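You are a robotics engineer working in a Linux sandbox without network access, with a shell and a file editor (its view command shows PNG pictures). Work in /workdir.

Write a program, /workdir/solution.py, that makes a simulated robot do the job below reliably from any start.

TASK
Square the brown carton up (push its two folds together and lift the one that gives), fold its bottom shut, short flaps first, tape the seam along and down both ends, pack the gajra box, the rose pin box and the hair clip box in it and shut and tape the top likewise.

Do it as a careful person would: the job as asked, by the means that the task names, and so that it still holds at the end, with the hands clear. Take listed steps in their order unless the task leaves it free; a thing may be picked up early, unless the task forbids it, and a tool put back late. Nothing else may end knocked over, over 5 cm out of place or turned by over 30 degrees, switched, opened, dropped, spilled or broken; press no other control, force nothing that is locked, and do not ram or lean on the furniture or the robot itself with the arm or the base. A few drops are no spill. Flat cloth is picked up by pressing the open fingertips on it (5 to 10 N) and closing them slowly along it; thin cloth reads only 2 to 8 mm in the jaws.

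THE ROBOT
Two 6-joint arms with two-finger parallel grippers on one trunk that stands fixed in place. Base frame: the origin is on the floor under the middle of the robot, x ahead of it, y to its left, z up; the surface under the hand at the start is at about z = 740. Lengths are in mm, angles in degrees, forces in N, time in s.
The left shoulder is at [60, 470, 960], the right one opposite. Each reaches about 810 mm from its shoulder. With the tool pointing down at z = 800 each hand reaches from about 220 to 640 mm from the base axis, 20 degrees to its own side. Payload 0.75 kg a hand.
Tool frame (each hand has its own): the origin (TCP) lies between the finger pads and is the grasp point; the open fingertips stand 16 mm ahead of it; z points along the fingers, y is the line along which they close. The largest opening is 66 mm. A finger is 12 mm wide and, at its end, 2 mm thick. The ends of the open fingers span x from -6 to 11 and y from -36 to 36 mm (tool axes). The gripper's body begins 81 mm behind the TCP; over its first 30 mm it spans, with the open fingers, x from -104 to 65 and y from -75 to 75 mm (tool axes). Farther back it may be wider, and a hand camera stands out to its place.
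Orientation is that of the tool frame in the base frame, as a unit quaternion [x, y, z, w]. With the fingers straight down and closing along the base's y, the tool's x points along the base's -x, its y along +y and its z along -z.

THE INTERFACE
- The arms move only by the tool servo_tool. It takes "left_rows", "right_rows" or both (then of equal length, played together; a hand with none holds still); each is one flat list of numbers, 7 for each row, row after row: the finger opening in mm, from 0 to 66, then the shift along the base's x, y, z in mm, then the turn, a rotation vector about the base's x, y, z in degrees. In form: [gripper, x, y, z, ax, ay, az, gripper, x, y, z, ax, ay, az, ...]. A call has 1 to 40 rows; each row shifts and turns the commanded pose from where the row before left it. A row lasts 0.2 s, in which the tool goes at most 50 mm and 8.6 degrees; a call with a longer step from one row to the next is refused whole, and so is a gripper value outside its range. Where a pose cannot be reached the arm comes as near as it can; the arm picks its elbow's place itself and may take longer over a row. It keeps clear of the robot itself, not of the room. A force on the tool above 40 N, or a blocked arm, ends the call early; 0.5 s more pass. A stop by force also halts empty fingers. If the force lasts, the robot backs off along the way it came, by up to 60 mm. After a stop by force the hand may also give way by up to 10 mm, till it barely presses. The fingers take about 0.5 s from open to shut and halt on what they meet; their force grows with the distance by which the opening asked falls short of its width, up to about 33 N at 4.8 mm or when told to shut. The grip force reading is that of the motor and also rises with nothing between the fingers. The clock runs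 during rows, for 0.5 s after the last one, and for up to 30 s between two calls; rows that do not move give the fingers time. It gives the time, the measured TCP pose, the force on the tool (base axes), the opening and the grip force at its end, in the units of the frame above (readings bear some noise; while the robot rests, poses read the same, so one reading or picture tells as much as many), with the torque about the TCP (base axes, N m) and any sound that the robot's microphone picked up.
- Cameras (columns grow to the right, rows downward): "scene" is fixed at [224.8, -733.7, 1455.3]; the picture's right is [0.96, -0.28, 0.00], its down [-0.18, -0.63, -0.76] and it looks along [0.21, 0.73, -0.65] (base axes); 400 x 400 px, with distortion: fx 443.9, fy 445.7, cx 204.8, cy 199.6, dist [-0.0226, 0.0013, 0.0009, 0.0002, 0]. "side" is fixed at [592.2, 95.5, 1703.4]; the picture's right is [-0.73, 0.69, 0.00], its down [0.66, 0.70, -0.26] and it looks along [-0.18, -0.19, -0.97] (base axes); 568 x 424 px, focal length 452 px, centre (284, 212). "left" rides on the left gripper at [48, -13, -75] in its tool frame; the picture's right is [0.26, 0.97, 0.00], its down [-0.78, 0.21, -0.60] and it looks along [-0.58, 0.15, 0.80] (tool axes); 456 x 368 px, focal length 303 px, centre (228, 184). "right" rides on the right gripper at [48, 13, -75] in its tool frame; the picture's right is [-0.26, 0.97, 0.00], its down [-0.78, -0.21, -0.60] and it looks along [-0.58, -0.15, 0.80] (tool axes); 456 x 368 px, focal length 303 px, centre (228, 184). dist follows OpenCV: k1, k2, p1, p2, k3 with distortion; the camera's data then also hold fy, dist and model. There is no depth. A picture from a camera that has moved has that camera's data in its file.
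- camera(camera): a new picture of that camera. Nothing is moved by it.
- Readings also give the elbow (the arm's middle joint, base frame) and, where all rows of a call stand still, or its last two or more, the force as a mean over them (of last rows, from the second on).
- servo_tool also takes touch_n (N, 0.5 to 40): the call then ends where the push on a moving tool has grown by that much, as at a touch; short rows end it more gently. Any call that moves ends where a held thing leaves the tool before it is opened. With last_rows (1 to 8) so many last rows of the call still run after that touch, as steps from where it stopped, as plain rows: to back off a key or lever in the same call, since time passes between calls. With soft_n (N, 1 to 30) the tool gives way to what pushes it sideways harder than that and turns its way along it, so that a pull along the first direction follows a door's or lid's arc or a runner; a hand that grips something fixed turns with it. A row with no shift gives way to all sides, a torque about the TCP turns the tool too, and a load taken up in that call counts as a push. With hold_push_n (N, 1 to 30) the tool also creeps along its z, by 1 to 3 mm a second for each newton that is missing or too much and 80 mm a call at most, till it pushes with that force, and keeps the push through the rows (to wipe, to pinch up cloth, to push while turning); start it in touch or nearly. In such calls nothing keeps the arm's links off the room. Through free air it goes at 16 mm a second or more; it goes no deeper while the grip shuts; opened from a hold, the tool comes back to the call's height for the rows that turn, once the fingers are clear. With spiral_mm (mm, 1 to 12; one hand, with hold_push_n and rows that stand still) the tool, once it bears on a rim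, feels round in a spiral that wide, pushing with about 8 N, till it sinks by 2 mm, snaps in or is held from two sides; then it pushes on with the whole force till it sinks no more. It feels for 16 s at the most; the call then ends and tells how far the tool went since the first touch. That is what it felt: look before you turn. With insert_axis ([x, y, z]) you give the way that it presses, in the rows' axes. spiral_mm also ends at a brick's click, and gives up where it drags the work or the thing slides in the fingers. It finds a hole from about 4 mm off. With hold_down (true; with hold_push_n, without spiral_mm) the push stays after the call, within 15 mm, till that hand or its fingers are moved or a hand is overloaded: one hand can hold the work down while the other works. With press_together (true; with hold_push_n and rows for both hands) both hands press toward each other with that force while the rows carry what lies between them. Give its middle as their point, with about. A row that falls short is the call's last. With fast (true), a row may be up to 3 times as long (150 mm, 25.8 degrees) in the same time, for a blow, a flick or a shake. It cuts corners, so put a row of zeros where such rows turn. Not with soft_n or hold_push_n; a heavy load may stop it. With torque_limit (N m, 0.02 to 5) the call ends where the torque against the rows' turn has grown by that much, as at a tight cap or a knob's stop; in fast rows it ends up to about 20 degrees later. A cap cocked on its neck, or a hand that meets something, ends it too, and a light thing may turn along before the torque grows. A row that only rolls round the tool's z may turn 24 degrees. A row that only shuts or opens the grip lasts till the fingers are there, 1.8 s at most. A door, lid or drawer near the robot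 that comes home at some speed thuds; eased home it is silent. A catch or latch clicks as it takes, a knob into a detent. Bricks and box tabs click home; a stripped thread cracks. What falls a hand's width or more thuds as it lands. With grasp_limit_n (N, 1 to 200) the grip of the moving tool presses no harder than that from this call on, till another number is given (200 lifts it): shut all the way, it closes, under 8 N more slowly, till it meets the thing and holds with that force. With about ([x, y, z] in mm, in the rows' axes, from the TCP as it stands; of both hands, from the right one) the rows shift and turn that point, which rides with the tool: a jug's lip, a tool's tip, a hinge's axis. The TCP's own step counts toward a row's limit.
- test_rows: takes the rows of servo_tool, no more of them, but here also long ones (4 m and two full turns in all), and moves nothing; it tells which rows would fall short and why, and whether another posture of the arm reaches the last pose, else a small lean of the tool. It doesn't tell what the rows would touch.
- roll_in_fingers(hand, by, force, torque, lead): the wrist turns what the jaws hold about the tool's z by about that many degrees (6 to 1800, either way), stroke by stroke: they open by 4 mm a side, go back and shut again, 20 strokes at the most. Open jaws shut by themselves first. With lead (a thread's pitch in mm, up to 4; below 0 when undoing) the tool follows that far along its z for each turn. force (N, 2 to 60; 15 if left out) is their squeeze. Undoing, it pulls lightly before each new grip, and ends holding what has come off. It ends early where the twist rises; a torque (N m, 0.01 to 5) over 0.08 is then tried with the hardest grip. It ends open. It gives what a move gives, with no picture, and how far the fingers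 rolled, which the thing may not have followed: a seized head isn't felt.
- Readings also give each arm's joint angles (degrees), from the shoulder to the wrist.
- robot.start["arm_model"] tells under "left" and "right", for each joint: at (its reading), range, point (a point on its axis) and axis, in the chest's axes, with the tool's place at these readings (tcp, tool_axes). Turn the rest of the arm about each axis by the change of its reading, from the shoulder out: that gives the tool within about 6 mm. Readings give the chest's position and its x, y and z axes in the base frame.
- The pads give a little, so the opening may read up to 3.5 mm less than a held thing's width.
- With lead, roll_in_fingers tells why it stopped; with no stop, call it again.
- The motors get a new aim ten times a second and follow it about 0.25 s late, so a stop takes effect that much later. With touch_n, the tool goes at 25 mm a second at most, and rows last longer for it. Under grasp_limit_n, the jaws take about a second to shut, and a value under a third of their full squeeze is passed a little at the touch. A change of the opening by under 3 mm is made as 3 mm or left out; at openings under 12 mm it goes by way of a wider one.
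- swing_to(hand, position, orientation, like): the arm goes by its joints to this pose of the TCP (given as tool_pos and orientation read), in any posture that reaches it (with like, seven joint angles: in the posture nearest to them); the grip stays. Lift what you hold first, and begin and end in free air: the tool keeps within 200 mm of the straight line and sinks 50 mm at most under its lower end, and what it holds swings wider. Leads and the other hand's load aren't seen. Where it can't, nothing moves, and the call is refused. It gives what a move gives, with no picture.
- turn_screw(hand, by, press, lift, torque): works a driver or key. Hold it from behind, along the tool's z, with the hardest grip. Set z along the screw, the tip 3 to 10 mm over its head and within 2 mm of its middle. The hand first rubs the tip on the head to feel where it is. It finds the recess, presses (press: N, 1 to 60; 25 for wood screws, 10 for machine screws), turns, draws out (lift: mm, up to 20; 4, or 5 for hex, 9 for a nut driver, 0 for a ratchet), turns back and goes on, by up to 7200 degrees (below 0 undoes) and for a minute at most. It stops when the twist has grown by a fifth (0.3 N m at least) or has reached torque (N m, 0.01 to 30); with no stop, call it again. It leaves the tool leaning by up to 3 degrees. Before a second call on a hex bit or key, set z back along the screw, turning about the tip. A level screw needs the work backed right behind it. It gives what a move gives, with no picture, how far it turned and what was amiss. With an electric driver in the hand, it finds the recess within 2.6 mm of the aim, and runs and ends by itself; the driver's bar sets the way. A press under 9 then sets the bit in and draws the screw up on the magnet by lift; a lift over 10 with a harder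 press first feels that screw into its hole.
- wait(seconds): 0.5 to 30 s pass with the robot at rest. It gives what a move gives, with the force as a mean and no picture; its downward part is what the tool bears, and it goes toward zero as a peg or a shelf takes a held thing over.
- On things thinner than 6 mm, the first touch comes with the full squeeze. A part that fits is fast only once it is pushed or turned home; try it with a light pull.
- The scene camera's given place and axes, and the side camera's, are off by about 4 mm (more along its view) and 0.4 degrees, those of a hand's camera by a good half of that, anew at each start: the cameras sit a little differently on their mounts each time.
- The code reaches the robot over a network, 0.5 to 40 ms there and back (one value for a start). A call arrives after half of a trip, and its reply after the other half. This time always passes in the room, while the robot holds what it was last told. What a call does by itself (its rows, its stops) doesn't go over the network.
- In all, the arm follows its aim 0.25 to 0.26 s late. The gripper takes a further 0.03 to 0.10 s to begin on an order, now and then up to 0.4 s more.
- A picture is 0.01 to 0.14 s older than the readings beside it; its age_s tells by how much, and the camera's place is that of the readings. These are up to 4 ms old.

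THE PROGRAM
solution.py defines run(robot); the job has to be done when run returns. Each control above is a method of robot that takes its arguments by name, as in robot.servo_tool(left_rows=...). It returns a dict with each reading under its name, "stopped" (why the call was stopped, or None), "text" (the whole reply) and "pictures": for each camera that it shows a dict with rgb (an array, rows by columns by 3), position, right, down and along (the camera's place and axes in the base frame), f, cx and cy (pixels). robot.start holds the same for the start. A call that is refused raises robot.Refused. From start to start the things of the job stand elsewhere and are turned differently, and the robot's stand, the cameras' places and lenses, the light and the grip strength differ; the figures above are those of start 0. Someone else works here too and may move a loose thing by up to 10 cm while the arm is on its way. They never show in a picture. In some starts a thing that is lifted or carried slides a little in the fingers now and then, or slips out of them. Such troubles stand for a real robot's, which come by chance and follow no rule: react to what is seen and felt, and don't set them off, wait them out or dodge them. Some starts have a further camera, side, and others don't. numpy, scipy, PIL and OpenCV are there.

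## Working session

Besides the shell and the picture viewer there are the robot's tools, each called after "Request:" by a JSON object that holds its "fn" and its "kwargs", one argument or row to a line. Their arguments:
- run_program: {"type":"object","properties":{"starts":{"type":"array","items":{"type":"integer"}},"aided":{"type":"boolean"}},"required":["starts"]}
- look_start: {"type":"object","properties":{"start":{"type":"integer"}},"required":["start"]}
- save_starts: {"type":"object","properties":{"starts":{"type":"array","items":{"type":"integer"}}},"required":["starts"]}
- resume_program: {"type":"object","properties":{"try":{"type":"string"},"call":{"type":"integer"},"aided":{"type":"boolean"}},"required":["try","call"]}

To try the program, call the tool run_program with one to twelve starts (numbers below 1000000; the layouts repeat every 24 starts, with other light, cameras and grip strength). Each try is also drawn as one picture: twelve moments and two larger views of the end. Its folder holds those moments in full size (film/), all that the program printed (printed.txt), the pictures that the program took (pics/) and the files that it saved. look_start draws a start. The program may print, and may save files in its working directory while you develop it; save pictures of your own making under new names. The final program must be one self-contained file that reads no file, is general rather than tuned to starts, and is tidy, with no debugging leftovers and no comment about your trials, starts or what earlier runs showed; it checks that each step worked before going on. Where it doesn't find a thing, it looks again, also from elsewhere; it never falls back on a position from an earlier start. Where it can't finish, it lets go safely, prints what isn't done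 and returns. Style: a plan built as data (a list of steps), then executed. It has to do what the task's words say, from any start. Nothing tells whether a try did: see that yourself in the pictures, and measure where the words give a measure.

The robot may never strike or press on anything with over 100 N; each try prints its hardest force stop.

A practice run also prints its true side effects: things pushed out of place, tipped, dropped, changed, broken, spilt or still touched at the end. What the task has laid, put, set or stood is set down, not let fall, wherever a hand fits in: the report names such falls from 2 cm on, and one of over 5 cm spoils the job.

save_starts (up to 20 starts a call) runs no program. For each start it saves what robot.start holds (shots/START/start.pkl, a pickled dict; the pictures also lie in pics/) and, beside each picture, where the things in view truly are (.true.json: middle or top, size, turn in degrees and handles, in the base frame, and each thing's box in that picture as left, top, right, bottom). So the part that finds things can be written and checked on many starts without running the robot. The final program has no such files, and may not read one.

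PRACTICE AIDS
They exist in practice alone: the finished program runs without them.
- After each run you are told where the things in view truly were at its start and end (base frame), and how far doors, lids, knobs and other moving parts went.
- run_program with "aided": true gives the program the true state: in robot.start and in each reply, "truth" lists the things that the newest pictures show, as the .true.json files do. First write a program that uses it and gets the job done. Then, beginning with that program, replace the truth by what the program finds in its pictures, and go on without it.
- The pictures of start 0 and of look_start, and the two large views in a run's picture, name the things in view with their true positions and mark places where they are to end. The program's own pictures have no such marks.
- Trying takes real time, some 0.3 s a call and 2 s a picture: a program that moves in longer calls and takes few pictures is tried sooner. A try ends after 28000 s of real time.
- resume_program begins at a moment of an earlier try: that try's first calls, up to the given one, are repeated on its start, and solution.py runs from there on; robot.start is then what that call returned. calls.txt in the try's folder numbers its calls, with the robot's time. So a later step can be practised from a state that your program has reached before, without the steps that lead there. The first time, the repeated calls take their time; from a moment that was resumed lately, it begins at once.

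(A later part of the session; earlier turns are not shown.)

```bash
cd /workdir; ls; wc -l src/*
```

```text
b.py
bak
core.py
crop.py
d1.py
dev.py
dry.py
dry2.py
dump.py
e1.py
e10.py
e10b.py
e11.py
e12.py
e12b.py
e13.py
e14.py
e15.py
e16.py
e17.py
e18.py
e19.py
e2.py
e20.py
e21.py
e22.py
e23.py
e24.py
e25.py
e26.py
e27.py
e28.py
e29.py
e3.py
e30.py
e31.py
e32.py
e33.py
e34.py
e35.py
e36.py
e37.py
e38.py
e39.py
e4.py
e40.py
e41.py
e42.py
e43.py
e44.py
e45.py
e46.py
e47.py
e48.py
e49.py
e5.py
e50.py
e51.py
e52.py
e53.py
e54.py
e55.py
e56.py
e57.py
e58.py
e59.py
e6.py
e60.py
e61.py
e62.py
e7.py
e8.py
e9.py
ed.py
f2.py
flap.py
fric.py
fric2.py
g2.py
g3.py
gun.py
jl.py
last.sh
lay.py
lg.sh
lib0.py
log.txt
lv.sh
m.png
mk.sh
mont.py
off.py
pics
res.py
runs
sc2.py
sc3.py
sc4.py
sc5.py
sc6.py
scan.py
shots
sil.py
solution.py
src
start0
t1.py
t10.py
t11.py
t12.py
t13.py
t14.py
t15.py
t16.py
t17.py
t18.py
t19.py
t2.py
t20.py
t21.py
t22.py
t23.py
t24.py
t25.py
t26.py
t27.py
t28.py
t29.py
t3.py
t30.py
t31.py
t32.py
t33.py
t34.py
t35.py
t36.py
t37.py
t38.py
t39.py
t4.py
t40.py
t41.py
t5.py
t6.py
t7.py
t8.py
t9.py
tr.sh
v
v.sh
vis.py
x1.py
x2.py
x3.py
x4.py
x5.py
x6.py
x7.py
x8.py
   313 src/core.py
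   159 src/dev.py
   343 src/eyes.py
    10 src/head.py
  1032 src/job.py
    48 src/main.py
   116 src/moves.py
   211 src/shapes.py
  2232 total
```

```bash
cd /workdir; cat src/head.py src/core.py
```

```text
"""Squares up a flat carton, folds and tapes its bottom, packs three boxes in it, and folds and tapes its top."""

import re
from dataclasses import dataclass, replace
from itertools import product

import cv2
import numpy as np
from scipy.optimize import least_squares
from scipy.spatial.transform import Rotation

# ---------------------------------------------------------------- geometry

X, Y, Z = np.eye(3)
HANDS = ("left", "right")
TABLE = 740.0


def vec(*values):
    return np.array(values, float)


def unit(v):
    return np.asarray(v, float) / np.linalg.norm(v)


def level(v):
    """The horizontal direction of a vector."""
    return unit(vec(v[0], v[1], 0))


def az(degrees):
    """The horizontal direction with this azimuth."""
    return vec(np.cos(np.radians(degrees)), np.sin(np.radians(degrees)), 0)


def azimuth(v):
    return np.degrees(np.arctan2(v[1], v[0]))


def wrap(degrees, period=360):
    return (degrees + period / 2) % period - period / 2


def sin(degrees):
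    return np.sin(np.radians(degrees))


def cos(degrees):
    return np.cos(np.radians(degrees))


def rmat(rotation_vector):
    return Rotation.from_rotvec(rotation_vector, degrees=True).as_matrix()


def rvec(R):
    return Rotation.from_matrix(R).as_rotvec(degrees=True)


def rot(axis, degrees):
    x, y, z = unit(axis)
    K = np.array([[0, -z, y], [z, 0, -x], [-y, x, 0]])
    return np.eye(3) + sin(degrees) * K + (1 - cos(degrees)) * K @ K


def slerp(A, B, t):
    return rmat(rvec(B @ A.T) * t) @ A


def tool(z, y):
    """The tool frame whose fingers point along z and close along y."""
    z = unit(z)
    y = unit(y - z * np.dot(y, z))
    return np.column_stack([np.cross(y, z), y, z])


def leaning(d, tilt):
    """Fingers side by side, tilted from straight down toward the direction d."""
    return tool(unit(d) * sin(tilt) - Z * cos(tilt), np.cross(Z, d))


DOWN = tool(-Z, Y)
HALF_TURN = rot(Z, 180)

# ---------------------------------------------------------------- the arms

SHOULDER = {"left": vec(60, 470, 960), "right": vec(60, -470, 960)}
MIRROR = {"left": -1, "right": 1}
UPPER_ARM, FOREARM, HAND, TIP = vec(60, 0, 300), 300.0, 215.7, 16.0
FLANGE = np.array([[0, 0, 1], [0, 1, 0], [-1, 0, 0.0]])
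STIFFNESS = vec(60, 250, 220, 30, 100, 30)  # N m per radian
FRICTION = vec(0.28, 0.57, 0.49, 0.11, 0.10, 0.27)  # degrees that a moving joint trails
SAG = vec(0, 1.0, 1.25, 7.0, 5.0, 0)  # degrees per metre of lever


def chain(hand, q):
    """Fingertip place, tool frame, and each joint's place and axis at joint angles q."""
    s = MIRROR[hand]
    waist = rot(Z, s * q[0])
    elbow = SHOULDER[hand] + waist @ rot(Y, q[1]) @ UPPER_ARM
    fore = waist @ rot(Y, q[1] + q[2] - 90) @ rot(X, s * q[3])
    wrist = elbow + fore[:, 0] * FOREARM
    R = fore @ rot(Y, q[4]) @ rot(X, s * q[5]) @ FLANGE
    places = np.array([SHOULDER[hand], SHOULDER[hand], elbow, wrist, wrist, wrist])
    axes = np.array([s * Z, waist[:, 1], waist[:, 1], s * fore[:, 0], fore[:, 1], s * R[:, 2]])
    return wrist + R[:, 2] * HAND, R, places, axes


def joints(hand, tip, R, near=None):
    """Joint angles for a fingertip pose, with the wrist bent down or else as near as may be to other angles.
    Beyond the reach they are those of the stretched arm."""
    s = MIRROR[hand]
    w = tip - R[:, 2] * HAND - SHOULDER[hand]
    upper = np.linalg.norm(UPPER_ARM)
    d = min(np.linalg.norm(w), upper + FOREARM - 1)
    at_shoulder = np.degrees(np.arccos((upper**2 + d**2 - FOREARM**2) / (2 * upper * d)))
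    at_elbow = np.degrees(np.arccos((upper**2 + FOREARM**2 - d**2) / (2 * upper * FOREARM)))
    crank = np.degrees(np.arctan2(UPPER_ARM[0], UPPER_ARM[2]))
    q2 = 90 - np.degrees(np.arctan2(w[2], np.hypot(w[0], w[1]))) - at_shoulder - crank
    q3 = 180 - at_elbow + crank
    M = (rot(Z, azimuth(w)) @ rot(Y, q2 + q3 - 90)).T @ R @ FLANGE.T
    q4, q6 = np.degrees(np.arctan2([M[1, 0], M[0, 1]], [-M[2, 0], M[0, 2]]))
    q = vec(s * azimuth(w), q2, q3, s * q4, np.degrees(np.arccos(np.clip(M[0, 0], -1, 1))), s * q6)
    if near is None:
        return q
    both = [near + wrap(p - near) for p in (q, q * vec(1, 1, 1, 1, -1, 1) + vec(0, 0, 0, 180, 0, 180))]
    return min(both, key=lambda p: np.abs(p - near).sum())


def densely(ways):
    """The waypoints, with more in between."""
    yield ways[0]
    for a, b in zip(ways, ways[1:]):
        count = 1 + int(max(np.linalg.norm(b.tip - a.tip) / 30, np.linalg.norm(rvec(b.R @ a.R.T)) / 15))
        yield from (a.toward(b, (i + 1) / count) for i in range(count))


def margin(hand, ways, near=None):
    """How far, roughly in degrees, a path stays from the arm's limits (below 0: beyond them)."""
    least = np.inf
    for way in densely(ways):
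        q = near = joints(hand, way.tip, way.R, near)
        reach = np.linalg.norm(way.tip - way.R[:, 2] * HAND - SHOULDER[hand])
        least = min(least, (597 - reach) / 2, 68 - q[1], 150 - q[2], 168 - abs(q[3]),
                    116 - q[4], q[4] + 98, abs(q[4]) - 12, 171 - abs(q[5]))
    return least


def give(hand, q, push):
    """Degrees by which the joints yield to the arm's weight and to the hand's push."""
    tip, R, places, axes = chain(hand, q)

    def lever(point, force):
        return np.sum(np.cross(point - places, force) * axes, axis=1) / 1000

    elbow, wrist = places[2], places[3]
    weight = (lever(wrist + R[:, 2] * 80, -Z) + lever((elbow + wrist) / 2, -Z) * vec(0, 1, 1, 0, 0, 0)
              + lever(elbow, -Z) * vec(0, 1.5, 0, 0, 0, 0))
    return SAG * weight - np.degrees(lever(tip, push) / STIFFNESS)


class Way:
    """A waypoint: fingertip place, tool frame, opening (None keeps it) and the hand's push."""

    def __init__(self, tip, R, grip=None, push=(0, 0, 0)):
        self.tip, self.R, self.grip, self.push = np.asarray(tip, float), R, grip, np.asarray(push, float)

    def shifted(self, by, grip=None, push=(0, 0, 0)):
        return Way(self.tip + by, self.R, grip, push)

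    def toward(self, end, share):
        return Way(self.tip + (end.tip - self.tip) * share, slerp(self.R, end.R, share),
                   self.grip if end.grip is None else end.grip, self.push + (end.push - self.push) * share)


class Trouble(Exception):
    """A step did not work."""


class Rig:
    """Moves the fingertips along waypoints, making up for the joints' zero errors, sag and friction."""

    def __init__(self, robot):
        self.robot = robot
        self.reading = robot.start
        self.sent, self.goal, self.q, self.aim, self.slack = {}, {}, {}, {}, {}
        self.zero = {hand: np.zeros(6) for hand in HANDS}
        self.relaxed, self.rips, self.stop = set(), 0, ""
        for hand in HANDS:
            self.restart(hand, 66.0)
            self.sent[hand] = (vec(*self.reading[hand + "_tool_pos"]) + Z * 8, DOWN)

    def note(self, reply):
        self.reading = reply
        self.rips += reply.get("heard", "").count("rip")
        return reply

    def read_angles(self, hand):
        R = Rotation.from_quat(self.reading[hand + "_orientation"]).as_matrix()
        rough = np.delete(vec(*self.reading[hand + "_joint angles"]), 2)
        return joints(hand, vec(*self.reading[hand + "_tool_pos"]) + R[:, 2] * TIP, R, rough)

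    def angles(self, hand):
        return self.read_angles(hand) + self.zero[hand]

    def pose(self, hand):
        return chain(hand, self.angles(hand))[:2]

    def set_zero(self, hand, zero):
        self.q[hand], self.zero[hand] = self.q[hand] + zero - self.zero[hand], zero
        self.goal[hand] = Way(*chain(hand, self.q[hand])[:2], self.goal[hand].grip)

    def force(self, hand):
        return vec(*self.reading.get(hand + "_mean force", self.reading[hand + "_ft_force"]))

    def lag(self, hand):
        return self.pose(hand)[0] - self.goal[hand].tip

    def width(self, hand):
        return self.reading[hand + "_grip_width"]

    def restart(self, hand, grip):
        """After a stop the robot takes the measured pose as its command."""
        self.goal[hand] = Way(*self.pose(hand), grip)
        q = self.q[hand] = self.angles(hand)
        self.aim[hand], self.slack[hand] = q - self.zero[hand] - give(hand, q, np.zeros(3)), np.zeros(6)
        self.sent[hand] = self.command(hand, self.goal[hand])

    def halt(self, *moved):
        """After a stop these hands stay where they are. Others are sent to their goals again with the next move."""
        goals, self.relaxed = dict(self.goal), set(HANDS)
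        for hand in HANDS:
            self.restart(hand, goals[hand].grip)
        self.goal.update({hand: goals[hand] for hand in HANDS if hand not in moved})

    def command(self, hand, way):
        """The TCP pose to ask for so that the hand gets to this waypoint."""
        q = self.q[hand] = joints(hand, way.tip, way.R, self.q[hand])
        aim = q - self.zero[hand] - give(hand, q, way.push)
        self.slack[hand] = np.clip(self.slack[hand] + (aim - self.aim[hand]) / 0.4, -1, 1)
        self.aim[hand] = aim
        tip, R = chain(hand, aim + FRICTION * self.slack[hand] * (abs(q[4]) > 8))[:2]
        return tip - R[:, 2] * TIP, R

    def subdivide(self, paths, step, turn):
        """The hands' waypoints side by side, in steps of a row's length."""
        plan, starts = [], self.goal
        for i in range(max(map(len, paths.values()))):
            ends = {hand: path[min(i, len(path) - 1)] for hand, path in paths.items()}
            count = 1 + int(max(max(np.linalg.norm(end.tip - starts[hand].tip) / step,
                                    np.linalg.norm(rvec(end.R @ starts[hand].R.T)) / turn)
                                for hand, end in ends.items()) - 1e-6)
            plan += [{hand: starts[hand].toward(end, (j + 1) / count) for hand, end in ends.items()}
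                     for j in range(count)]
            starts = plan[-1]
        return plan

    def play(self, plan, options):
        """Plays as much of a plan as fits in one call. Returns for each row how much of the plan lay before it."""
        held = {hand: self.goal[hand] for hand in self.relaxed}
        rows, marks = {hand: [] for hand in {**held, **plan[0]}}, []
        for mark, ways in enumerate(plan):
            if len(marks) > 34:
                break
            steps = {}
            for hand, way in {**held, **ways}.items():
                p, R = self.command(hand, way)
                steps[hand] = np.r_[p - self.sent[hand][0], rvec(R @ self.sent[hand][1].T)]
                self.goal[hand], self.sent[hand] = way, (p, R)
            parts = 1 + int(max(max(np.linalg.norm(s[:3]) / 48, np.linalg.norm(s[3:]) / 8.3) for s in steps.values()))
            marks += [mark] * parts
            for hand, s in steps.items():
                rows[hand] += [float(self.goal[hand].grip), *(s / parts).tolist()] * parts
        self.relaxed = set()
        self.note(self.robot.servo_tool(**{hand + "_rows": rows[hand] for hand in rows}, **options))
        return marks

    def move(self, step=30, turn=6, rest=0, free=0, options=None, **paths):
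        """Plays each hand's waypoints, together. A free move also corrects that share of what the model missed.
        Returns whether it ran to its end; it goes on where a row fell only a little short."""
        plan = self.subdivide({hand: path if isinstance(path, list) else [path] for hand, path in paths.items()},
                              step, turn)
        plan += plan[-1:] * rest
        while plan:
            widths = {hand: self.width(hand) for hand in paths}
            marks = self.play(plan, options or {})
            done = marks[-1] + 1
            self.stop = self.reading["stopped"] or "".join(str(self.reading[key]) for key in self.reading if "out of reach" in key)
            if self.stop:
                short = [float(mm) + 2 * float(turn) for mm, turn in re.findall(r"short by (\S+) mm and (\S+)", self.stop)]
                kept = all(self.goal[hand].grip > 0 or widths[hand] < 1 or self.width(hand) > max(0.6 * widths[hand], 1)
                           for hand in paths)
                if not (max(short) < 16 if short else "left the tool" in self.stop and kept):
                    self.halt(*paths)
                    return False
                self.halt()
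                row = re.search(r"row (\d+)", self.stop)
                done = marks[min(int(row[1]), len(marks)) - 1] + 1 if row else done
            plan = plan[done:]
        for hand in set(paths) - self.relaxed if free else ():
            (tip, R), goal, (p, S) = self.pose(hand), self.goal[hand], self.sent[hand]
            miss = tip - R[:, 2] * TIP - goal.tip + goal.R[:, 2] * TIP
            self.sent[hand] = (p + miss * free, S @ slerp(np.eye(3), goal.R.T @ R, free))
        return True

    def swing(self, hand, q, push=(0, 0, 0)):
        """Goes by the joints to a posture; unlike a move, this can pass the straight wrist."""
        self.q[hand], goal = q, Way(*chain(hand, q)[:2], self.goal[hand].grip, push)
        p, R = self.command(hand, goal)
        self.note(self.robot.swing_to(hand=hand, position=p.tolist(), like=np.insert(self.aim[hand], 2, 0).tolist(),
                                      orientation=Rotation.from_matrix(R).as_quat().tolist()))
        self.sent[hand], self.goal[hand] = (p, R), goal
        if self.reading["stopped"]:
            self.halt(hand)
            raise Trouble(self.reading["stopped"].split(";")[0])

    def shift(self, hand, by, grip=None, **how):
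        return self.move(**{hand: self.goal[hand].shifted(by, grip)}, **how)

    def grip(self, hand, opening, rest=3):
        goal = self.goal[hand]
        return self.move(**{hand: goal.shifted(0, opening, goal.push)}, rest=rest)
```

```bash
cd /workdir; cat src/moves.py; sed -n 1,420p src/job.py
```

```text
# ---------------------------------------------------------------- planning free moves


def clearance(ways, blocks, opening=None, load=None):
    """The least distance of a hand, and of the points it carries, from some blocks."""
    points = []
    for way in ways:
        opening = opening if way.grip is None else way.grip
        local = hand_points(opening or 0) if load is None else np.r_[hand_points(opening or 0), load]
        points.append(way.tip + local @ way.R.T)
    return min([block.distance(np.concatenate(points)).min() for block in blocks], default=np.inf)


def ease(hand, ways, blocks):
    """Up to 24 for a path that keeps off the arm's limits and the blocks; 0 where it cannot be taken."""
    room = min(clearance(densely(ways), blocks), 12)
    play = min(margin(hand, ways), 12) if room > 0 else 0
    return room + play if play > 0 else 0


def choose(hand, options, blocks=()):
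    """Of (cost, waypoints, result) options, the result that is easiest for its cost."""
    best = (-np.inf, None)
    for cost, ways, result in sorted(options, key=lambda option: option[0]):
        if 24 - cost <= best[0]:
            break
        value = ease(hand, ways, blocks)
        if value and value - cost > best[0]:
            best = (value - cost, result)
    return best[1]


def joint_path(hand, stops):
    """Joint angles in small steps through these postures."""
    path = []
    for a, b in zip(stops, stops[1:]):
        count = 1 + int(np.abs((b - a) / vec(4, 5, 5, 7, 7, 7)).max())
        path += [a + (b - a) * t for t in np.arange(1, count + 1) / count]
    return path


def route(hand, first, last, blocks, opening, load=None):
    """Postures to pass between two postures so as to keep clear of the blocks."""
    def lifted(q, height):
        tip, R = chain(hand, q)[:2]
        return joints(hand, tip + Z * height, R, q)

    def room(path):
        return clearance([Way(*chain(hand, q)[:2]) for q in path], blocks, opening, load)

    enough, best = min(25, room([first, last]) - 3), (-np.inf, [first, last])
    for up, over, back in sorted(product((0, 50, 110, 180), (0, 50, 110, 180), (0, 15, 35)),
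                                 key=lambda option: option[0] + option[1] + 6 * option[2]):
        a, b = lifted(first, up), lifted(last, over)
        stops = [first, a, (a + b) / 2 - vec(0, back, 0, 0, 0, 0), b, last]
        if all(np.all(np.abs(q - stop)[3:] < 45) and q[4] < max(122, stop[4] + 1) for q, stop in ((a, first), (b, last))):
            best = max(best, (room(joint_path(hand, stops)), stops), key=lambda option: option[0])
        if best[0] >= enough:
            break
    return best[1]


def touch_down(way):
    """Waypoints that ease a hand down onto something hard and then build up its push."""
    return ([way.shifted(Z * height, way.grip) for height in range(15, -1, -3)]
            + [way.shifted(0, way.grip, way.push * share) for share in (0.3, 0.65, 1)])


def box_grip(box, tilt=0, along=0, side=0, depth=20):
    """The fingertips' pose for holding a box across its width."""
    return Way(box.at(along, 0, box.foot + box.size[2] - depth), rot(az(box.yaw), side) @ leaning(az(box.yaw), tilt))


def in_hand(thing, way):
    """The corners of a thing that is gripped at a waypoint, in the tool's axes."""
    return (thing.corners() - way.tip) @ way.R


def carried(way, frame):
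    """A function that gives the waypoint for other places of a frame (origin, axes) that is fixed to the hand."""
    tip, R = frame[1].T @ (way.tip - frame[0]), frame[1].T @ way.R
    return lambda origin, axes, **more: Way(origin + axes @ tip, axes @ R, **more)


def wall_frame(carton):
    """The frame of the long wall by which the carton is stood up and carried."""
    (hinge, out), k = carton.hinge("right"), carton.frame()[3]
    return hinge, np.column_stack([np.cross(out, k), out, k])


def gun_grip(gun):
    """The fingertips' pose for holding the lying gun by its handle."""
    tip, R = gun.at(-43, -18, TABLE + 3), rot(Z, gun.yaw) @ DOWN @ HALF_TURN
    roll = joints("right", tip, R)[5]
    return Way(tip, R @ rot(Z, np.clip(roll, -167, 167) - roll), 55)


def handle_grip(pad, yaw, roll, tilt, side=0):
    """The fingertips' pose that puts the pads at a place on the fallen gun's handle."""
    R = rot(az(yaw), side) @ leaning(az(yaw), tilt) @ rot(Z, roll)
    return Way(pad + R[:, 2] * 20, R)


def with_gun(way):
    """The nearest waypoint that the right arm reaches while it carries the gun."""
    wrist = way.tip - way.R[:, 2] * HAND - SHOULDER["right"]
    out, roll = np.hypot(*wrist[:2]), joints("right", way.tip, way.R)[5]
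    shift = np.clip(out, 280, np.sqrt(575**2 - wrist[2]**2)) - out
    return Way(way.tip + level(wrist) * shift, way.R @ rot(Z, np.clip(roll, -160, 160) - roll), 0, GUN_WEIGHT)


def gun_axes(t, lean):
    """The axes of the gun hanging nose down, leaning toward the direction t in which it travels."""
    nose, flank = -Z * cos(lean) - t * sin(lean), np.cross(Z, t)
    return np.column_stack([nose, np.cross(flank, nose), flank])

# ---------------------------------------------------------------- the job

SEAM_YAW, FOLD_YAW = 162.0, 150.0
HANDLE_GRIPS = [(abs(tilt) / 12 + abs(side) / 4, roll, tilt, side)
                for roll, tilt, side in product((0, 180), (0, 25, -25, 45, -45), (0, 15, -15, 30, -30))]
CARTON_AREA, BOX_AREA = ((230, 600), (-450, 130)), ((190, 800), (-600, 330))


class Job:
    def __init__(self, robot):
        self.rig = Rig(robot)
        self.eyes = Eyes(self.rig)
        self.rests = {hand: self.eyes.out_of_view(hand) for hand in HANDS}
        self.carton = self.gun = self.leaflet = None
        self.boxes, self.packed, self.furniture = {}, [], []
        self.front = self.edge = self.gun_home = self.gun_hold = self.doubted = None
        self.held, self.taped = {}, set()
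        self.attempt = self.aside = 0

    # ------------------------------------------------------------ moving

    def obstacles(self, *without):
        things = [self.carton, self.gun, self.leaflet, *self.boxes.values()]
        return self.furniture + [block for thing in things if thing and not any(thing is other for other in without)
                                 for block in thing.blocks()]

    def other_arm(self, hand):
        other = HANDS[hand == "left"]
        return arm_blocks(other, self.rig.q[other])

    def must(self, **move):
        if not self.rig.move(**move):
            raise Trouble(self.rig.stop.split(";")[0])

    def glide(self, hand, stops, opening, push):
        """Takes a hand by its joints through these postures."""
        path = joint_path(hand, [self.rig.q[hand]] + stops)
        self.must(**{hand: [Way(*chain(hand, q)[:2], opening, push) for q in path]}, step=45, turn=8, rest=1, free=0.7)

    def go(self, hand, way, without=(), load=None):
        """Takes a hand through free air to a waypoint, round what is known to be in the way."""
        opening = self.rig.goal[hand].grip if way.grip is None else way.grip
        if self.rig.q[hand][4] < 0:
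            self.rig.swing(hand, self.rig.q[hand] * vec(1, 1, 1, 0, 0, 0) + vec(0, -20, 0, 0, 40, 0))
        first, last = self.rig.q[hand], joints(hand, way.tip, way.R)
        stops = route(hand, first, last, self.obstacles(*without) + self.other_arm(hand), opening, load)
        self.glide(hand, stops[1:], opening, way.push)

    def is_resting(self, hand):
        return np.linalg.norm(self.rig.goal[hand].tip - self.rests[hand].tip) < 20

    def rest(self, *hands):
        for hand in hands or HANDS:
            if not self.is_resting(hand):
                self.go(hand, self.rests[hand])

    def back_off(self, hand, distance, opening=None):
        self.rig.shift(hand, -self.rig.goal[hand].R[:, 2] * distance, opening, step=15)

    def pinch(self, hand, surely=True):
        self.rig.grip(hand, 0)
        if surely and not 1 < self.rig.width(hand) < 9:
            raise Trouble("the fingers did not get the card")

    def pick(self, hand, options, what, *without):
        found = choose(hand, options, self.obstacles(*without) + self.other_arm(hand))
        if found is None:
            raise Trouble(f"the {hand} hand cannot get at {what}")
        return found

    def release(self, hand, opening):
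        self.held.pop(hand, None)
        self.rig.move(**{hand: self.rig.goal[hand].shifted(0, opening)}, rest=3, options={"grasp_limit_n": 200})

    def withdraw(self, hand):
        """Takes a hand away from whatever it touches, and puts back what it carries."""
        rig, load = self.rig, self.held.get(hand)
        if np.linalg.norm(rig.pose(hand)[0] - self.rests[hand].tip) < 30 and not load:
            return self.release(hand, 66)
        if load and rig.width(hand) > 12:
            rig.shift(hand, Z * np.clip(965 - rig.goal[hand].tip[2], 70, 200), step=12)
            if isinstance(load[0], Gun):
                self.put_gun()
            else:
                self.put_box(hand, *load)
        else:
            self.release(hand, min(rig.width(hand) + 25, 66))
            self.back_off(hand, 80)
            rig.shift(hand, Z * 30, step=15)
        self.rest(hand)

    def let_go(self):
        for hand in ("right", "left", "right", "left"):
            try:
                self.withdraw(hand)
            except (Trouble, self.rig.robot.Refused) as trouble:
                print(f"The {hand} hand did not get clear: {trouble}.")

    # ------------------------------------------------------------ looking

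    def look_about(self):
        """Swings the resting arms, to see with their cameras and past them."""
        views, free = [], [hand for hand in HANDS if self.is_resting(hand)]
        for turn in (-20, 20):
            for hand in free:
                self.glide(hand, [vec(25 - 10 * MIRROR[hand] + turn, -22, 105, 0, 100, 0)], 66, np.zeros(3))
                views.append(self.eyes.view(hand))
            views += self.eyes.views()
        for hand in free:
            self.rest(hand)
        return views

    def find(self, name, search, views=None):
        """What a search finds in the fixed cameras' pictures, or else from elsewhere."""
        found = search(views or self.eyes.views()) or search(self.look_about())
        if not found:
            raise Trouble(f"the {name} is not to be seen")
        return found

    def find_box(self, name, views=None):
        """Looks for a box near where it was or, at first, left of the carton; failing that, anywhere."""
        last = self.boxes.get(name)
        guesses = [Box(0, 0, yaw, name, last.size if last else BOXES[name]) for yaw in (0, 45, 90, 135)]
        near = last.at()[:2, None] + (-130, 130) if last else (BOX_AREA[0], (self.carton.y + 150, 330))
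        self.boxes[name] = self.find(name, lambda views: self.eyes.search(views, guesses, near)
                                     or self.eyes.search(views, guesses, BOX_AREA), views)
        return self.boxes[name]

    def find_gun(self, views=None):
        self.gun = self.find("tape gun", lambda views: self.eyes.find_gun(views, (0, 90, 180) if self.gun_home else (0,)), views)
        return self.gun

    def find_carton(self, *keys, hands=()):
        """Fits the carton near where it should be, or else anywhere on the table."""
        def search(views):
            found = self.eyes.refine(views, self.carton, POSE + keys, 12)
            if found and found.apart(self.carton) < 40:
                return found
            guesses = [replace(self.carton, x=0, y=0, yaw=self.carton.yaw + turn) for turn in (0, -35, 35)]
            return self.eyes.search(views, guesses, CARTON_AREA, POSE + keys)

        self.carton = self.find("carton", search, self.eyes.views() + [self.eyes.view(hand) for hand in hands])
        return self.carton

    def find_flaps(self):
        """Sees how far the long flaps are folded in. Unless the pictures clearly say otherwise, they are as thought."""
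        match, keys = Match(self.eyes.views(), self.carton, 110), POSE + ("left", "right")
        guesses = [replace(self.carton, left=left, right=right) for left, right in product((0, 45, 90), repeat=2)]
        other = match.climb(max((match.climb(guess, 8, 2) for guess in guesses), key=match.score), 8, keys=keys)
        same = match.climb(self.carton, 8)
        self.carton = other if match.score(other) > match.score(same) + 3000 else same
        return self.carton

    def confirm(self, thing):
        """Makes sure that nobody has moved a thing while the hands were on their way to it."""
        if not (self.doubted and self.doubted.apart(thing) < 6) and self.eyes.has_moved(thing):
            self.doubted = replace(thing)
            raise Trouble("something has been moved")

    def take_stock(self, views):
        """Finds all things and the table's edges."""
        eyes = self.eyes
        self.leaflet = eyes.find_leaflet(views)
        eyes.set_decoys(views, self.leaflet.faces())
        guesses = [Carton(0, 0, yaw) for yaw in (-120, -90, -60)]
        self.carton = self.find("flat carton", lambda views: eyes.search(views, guesses, CARTON_AREA), views)
        self.carton.yaw = wrap(self.carton.yaw + 90, 180) - 90
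        self.find_gun(views)
        leftmost = max(self.find_box(name, views).y for name in BOXES)
        things = (self.carton, self.gun, *self.boxes.values())
        self.edge = eyes.find_edge(views, 90, np.arange(leftmost + 20, 360, 2), np.arange(-760, -320, 5), things[:1])
        self.front = -eyes.find_edge(views, 180, np.arange(-350, -198, 2), np.arange(20, 760, 5) - self.edge, things, 5)
        self.furniture = [Block((self.front + 400, self.edge - 600, TABLE - 50), np.eye(3), (800, 1200, 100)),
                          Block((20, 0, 780), np.eye(3), (320, 1200, 120))]
        next_table = [quad(vec(self.front + x, self.edge - y, TABLE), X * 50, Y * 50)
                      for x, y in product(range(50, 600, 100), (860, 960, 1060))]
        eyes.set_decoys(views, self.leaflet.faces(), next_table)

    def survey(self):
        self.rest()
        self.take_stock(self.eyes.views())

    def look_round(self, hand, target):
        """Pictures of a place from four postures of an arm that differ as much as may be."""
        options, taken = [], [vec(55, 20, 70, 0, 90, 55)]
        for roll, tilt, turn in product(range(0, 360, 30), (0, 25, 50), (0, -35, 35)):
            R = leaning(rot(Z, turn) @ level(target - SHOULDER[hand]), tilt) @ rot(Z, roll)
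            sight = R @ vec(-0.58, -0.15 * MIRROR[hand], 0.8)
            way = Way(target - sight * 330 - R @ vec(48, 13 * MIRROR[hand], -91), R, 66)
            q = joints(hand, way.tip, R)
            if way.tip[2] > 840 and sight[2] < -0.6 and abs(q[3]) < 125 and ease(hand, [way], self.obstacles()) > 18:
                options.append(q)
        for _ in range(4):
            taken.append(max(options, key=lambda q: min(np.linalg.norm((q - p) * vec(1, 1, 1, 1, 1.5, 0.5)) for p in taken)))
        views = []
        for q in sorted(taken[1:], key=lambda q: q[5]):
            self.go(hand, Way(*chain(hand, q)[:2], 66))
            self.rig.move(**{hand: self.rig.goal[hand]}, free=0.1)
            views.append(self.eyes.view(hand))
        self.rest(hand)
        return views

    def calibrate(self):
        """The hands are not quite where they read, nor the cameras where they are said to be."""
        near = sorted(self.boxes.values(), key=lambda box: box.x)[:2]
        targets = {"left": (near[0].at() + near[1].at() + self.carton.at(-120)) / 3, "right": self.carton.at(-30)}
        close = [view for hand in HANDS for view in self.look_round(hand, targets[hand])]
        views, still = self.eyes.views(), []
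        for thing in (self.carton, *self.boxes.values()):
            now = self.eyes.refine(views, thing)
            if now and now.apart(thing) < 8:
                still.append(now)
            elif thing is self.carton:
                self.eyes.first = []
                self.take_stock(views)
                raise Trouble("the carton was moved")
        self.eyes.calibrate(self.eyes.first + close + views, still)
        self.eyes.first = []
        self.take_stock(views)
        self.eyes.learn_background(views, self.carton)

    # ------------------------------------------------------------ where the work is done

    def squeeze_spot(self):
        x = min(max(420, self.front + 100), self.leaflet.x - 135)
        return Carton(x, min(self.gun.y + 305, self.edge - 385), -84)

    def fold_spot(self, y=-165):
        y = min(max(y, self.gun.y + 265), self.edge - 275)
        return Carton(min(max(370, self.front + 105), self.leaflet.x - 160), y, FOLD_YAW, "bottom up", 90)

    def pack_spot(self):
        return replace(self.fold_spot(), y=max(self.gun.y + 190, -235), yaw=SEAM_YAW, stance="upright")

    def square_spot(self):
        return Carton(self.fold_spot().x + 10, min(-120, self.edge - 260), -90, "bottom up", self.carton.shear + 6)

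    def seam_spot(self):
        x = min(max(376 if self.packed else 350, self.front + 108), self.leaflet.x - 172)
        return Carton(x, min(-25, self.edge - 185), SEAM_YAW - max(x - 365, 0) / 8, "bottom up", 90)

    def work_area(self):
        flat, seam = self.squeeze_spot(), self.seam_spot()
        return [self.carton.block(0, 0, TABLE, (360, 250, 50)), flat.block(0, 0, TABLE, (360, 250, 50)),
                flat.block(-235, 0, TABLE, (140, 110, 50)), seam.block(0, 0, TABLE, (250, 190, 50))]

    # ------------------------------------------------------------ the small boxes

    def grips(self, box, depth=20):
        for turn, tilt, along, side in product((0, 180), (0, 15, 30, 42, -15), (0, -15), (0, -10, 10)):
            turned = replace(box, yaw=box.yaw + turn)
            way = box_grip(turned, tilt, along, side, depth)
            yield (abs(tilt) / 8 + abs(along) / 4 + abs(side) / 2, [way.shifted(Z * 50, 66), way.shifted(0, 66)],
                   (turned, dict(tilt=tilt, along=along, side=side, depth=depth)))

    def pull_closer(self, box):
        """Drags a box that cannot be gripped where it lies toward the left shoulder."""
        top, others = box.at(z=TABLE + box.size[2]), self.obstacles(box)
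        for hand in HANDS:
            options = []
            for heading, tilt in product(range(60, 200, 15), (30, 42)):
                moved = replace(box, x=box.x + 70 * cos(heading), y=box.y + 70 * sin(heading))
                way = Way(top, leaning(level(top - SHOULDER[hand]), tilt), 24, -Z * 6)
                ways = [way.shifted(Z * 40, 24), way, way.shifted(az(heading) * 70, 24, way.push + az(heading) * 2)]
                if self.is_free(moved, others[2:], 3):
                    options.append((abs(wrap(heading - azimuth(SHOULDER["left"] - top))) / 5, ways, ways))
            ways = choose(hand, options, others)
            if ways:
                self.go(hand, ways[0])
                self.must(**{hand: touch_down(ways[1]) + [ways[2], ways[2].shifted(Z * 50)]}, step=8)
                return self.rest(hand)
        raise Trouble(f"neither hand gets at the {box.name}")

    def take_box(self, hand, name, choices):
        """Grips and lifts a box. Returns it, turned as the grip takes it, and the grip."""
        for attempt in range(5):
            box = self.find_box(name) if attempt else self.boxes[name]
            found = choose(hand, choices(box), self.obstacles(box))
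            if not found:
                self.pull_closer(box)
                continue
            turned, grip = found
            self.go(hand, box_grip(turned, **grip).shifted(Z * 45, 66))
            seen = self.eyes.close_look(hand, turned)
            if not seen:
                self.rest(hand)
                continue
            way = box_grip(seen, **grip)
            self.must(**{hand: [way.shifted(Z * 35), way]}, step=8, rest=1)
            self.rig.move(**{hand: way.shifted(0, 0)}, rest=7, options={"grasp_limit_n": 9})
            if abs(self.rig.width(hand) - box.size[1]) < 7:
                self.held[hand] = (seen, {**grip, "side": 0})
                self.must(**{hand: way.shifted(Z * 55)}, step=10)
                return self.held[hand]
            if abs(self.rig.width(hand) - box.size[2]) < 7:
                self.boxes[name] = replace(box, size=box.size[[0, 2, 1]])
            self.must(**{hand: [way.shifted(0, 66)] * 3 + [way.shifted(Z * 55)]}, step=10)
            self.rest(hand)
        raise Trouble(f"the {name} could not be gripped")

    def put_box(self, hand, box, grip):
        way = box_grip(box, **grip)
        self.go(hand, way.shifted(Z * 50), [self.boxes[box.name]], in_hand(box, way))
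        self.must(**{hand: way.shifted(-Z)}, step=8, rest=1)
        self.release(hand, 66)
        self.must(**{hand: way.shifted(Z * 55)}, step=12)
        self.boxes[box.name] = box

    def is_free(self, box, blocks, gap):
        rim = np.array([box.at(a * box.size[0] / 2, b * box.size[1] / 2, TABLE + 4)
                        for a in np.linspace(-1, 1, 7) for b in (-1, 1)])
        return (rim[:, 0].min() > self.front + 4 and rim[:, 1].max() < self.edge - 4
                and all(block.distance(rim).min() > gap for block in blocks))

    def parking(self, box, grip):
        """A place for a box at the table's left edge, out of the way of the work."""
        others = self.obstacles(self.boxes[box.name])[2:]
        area, options = self.work_area(), []
        for x, inward, yaw in product(np.arange(30, 480, 10), (32, 40, 55, 70, 100, 130), range(0, 360, 30)):
            spot = replace(box, x=self.front + x, y=self.edge - inward, yaw=yaw)
            if self.is_free(spot, area, 0) and self.is_free(spot, others, 14):
                way = box_grip(spot, **grip)
                options.append((x / 20 + inward / 6, [way.shifted(Z * 50, 66), way.shifted(0, 66)], spot))
        return choose("left", options, self.obstacles(self.boxes[box.name]))

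    def clear_table(self):
        """Moves the boxes that lie where the carton will be worked on, or out of reach."""
        if self.carton.is_open():
            return
        for attempt in range(10):
            views = self.eyes.views()
            boxes = sorted((self.find_box(name, views) for name in BOXES), key=lambda box: box.x)
            in_the_way = [box for box in boxes
                          if min(block.distance(box.corners()).min() for block in self.work_area()) < -4]
            far = [box for box in boxes if not choose("left", self.grips(box), self.obstacles(*boxes))]
            if in_the_way:
                box, grip = self.take_box("left", in_the_way[0].name, self.grips)
                self.put_box("left", self.parking(box, grip) or box, grip)
                self.rest("left")
            elif far:
                self.pull_closer(far[0])
            else:
                return
        raise Trouble("there is no room for the boxes")

    # ------------------------------------------------------------ squaring up

    def find_stance(self):
        """Sees whether trouble has left the empty carton flat, lying open or standing."""
        if not self.attempt:
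            return
        guesses = [Carton(0, 0, yaw, "lying", shear) for yaw in (-115, -90, -65) for shear in (2, 50)]
        if self.carton.stance != "lying":
            guesses += [replace(self.carton, x=0, y=0, yaw=self.carton.yaw + turn) for turn in (0, 60, 120)]
        found = self.find("carton", lambda views: self.eyes.search(views, guesses, CARTON_AREA, POSE + ("shear",)))
        usual = -90 if found.stance == "lying" else -150
        self.carton = replace(found, yaw=usual + wrap(found.yaw - usual, 180), shear=found.shear if found.shear > 10 else 2)

    def slide_flat(self):
        """Drags the flat carton under both hands to where its folds can be reached."""
        goal = self.squeeze_spot()
        for attempt in range(4):
            carton = self.find_carton()
            if carton.apart(goal) < 14 or carton.shear > 10:
                return
            paths = {}
            for hand, end in zip(HANDS, (-1, 1)):
                options = []
                for along, across, tilt, turn in product((110, 145), (0, -45, -85), (0, 15, 30, 42), (0, -30, 30)):
                    a, b = (c.at(along * end, across, TABLE + 8) for c in (carton, goal))
                    way = Way(a, leaning(rot(Z, turn) @ level(a - SHOULDER[hand]), tilt), 0, -Z * 9)
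                    pull = way.push + unit(b - a + 1e-3) * 3
                    ways = [way.shifted(Z * 40, 0), way, way.shifted(0, 0, pull), way.shifted(b - a, 0, pull),
                            way.shifted(b - a, 0, way.push), way.shifted(b - a + Z * 40, 0)]
                    options.append((tilt / 10 + abs(turn) / 15 + along / 30 - across / 30, ways, ways))
                paths[hand] = self.pick(hand, options, "the flat carton", carton)
                self.go(hand, paths[hand][0])
            self.must(**{hand: touch_down(path[1]) + path[2:] for hand, path in paths.items()}, step=7)
            self.carton = goal
            self.rest()
        raise Trouble("the flat carton does not slide into place")

    def squeeze_open(self):
        """Holds the left fold, pushes the right fold toward it and lifts it past square. The flat carton gives only
        when it is pushed right at its creases, so the height of the right one is measured from the table."""
        rig, carton = self.rig, self.carton
        if carton.is_open():
            return
        _, e, _, k = carton.frame()
        fold = carton.at(-(LENGTH + WIDTH * cos(carton.shear)) / 2, 0, TABLE + 3)
        lift = min((rot(k, -12) @ tool(-Z, e * roll) for roll in (1, -1)), key=lambda R: abs(joints("right", fold, R)[5]))
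        finger = lift[:, 1] * np.sign(lift[:, 1] @ e) * 30

        def stop(angle, force, roll, pitch):
            R = rot(e, pitch) @ rot(k, np.interp(angle, (30, 100), (30, 42))) @ tool(-Z, -e * roll)
            return Way(fold + e * 2, R, 0, e * force - Z * 3)

        def lifter(angle, force, height=0):
            corner = fold + e * (LENGTH + 1 + WIDTH * cos(angle)) + Z * (WIDTH * sin(angle) + height)
            return Way(corner - finger, lift, 60, -unit(corner - fold) * force)

        def squeeze(*arc, rest=1):
            """Goes through angles and forces. Returns how far apart the two folds then are."""
            arc = [(max(angle, carton.shear), force) for angle, force in arc]
            self.must(left=[stop(*step, roll, pitch) for step in arc], right=[lifter(*step, height) for step in arc],
                      step=4, rest=rest)
            return np.linalg.norm(rig.pose("right")[0] + unit(finger) * rig.width("right") / 2 - rig.pose("left")[0])

        def gives_way(crease):
            nonlocal height
            for gap in (16, 12, 8) + (5, 0) * 5:
                self.must(left=stop(0, 1, roll, pitch), right=lifter(2, 0, height).shifted(e * gap, 60, -e * 2 * (gap == 0)),
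                          step=4, rest=1)
                miss = crease - rig.pose("right")[0][2]
                if gap == 0 and abs(miss) < 0.9:
                    break
                height += 0.8 * miss * (gap != 5)
            if squeeze((2, 3), (2, 6)) - squeeze((5, 9), *[(9, 13)] * 8, (26, 12), rest=3) > 4:
                return True
```

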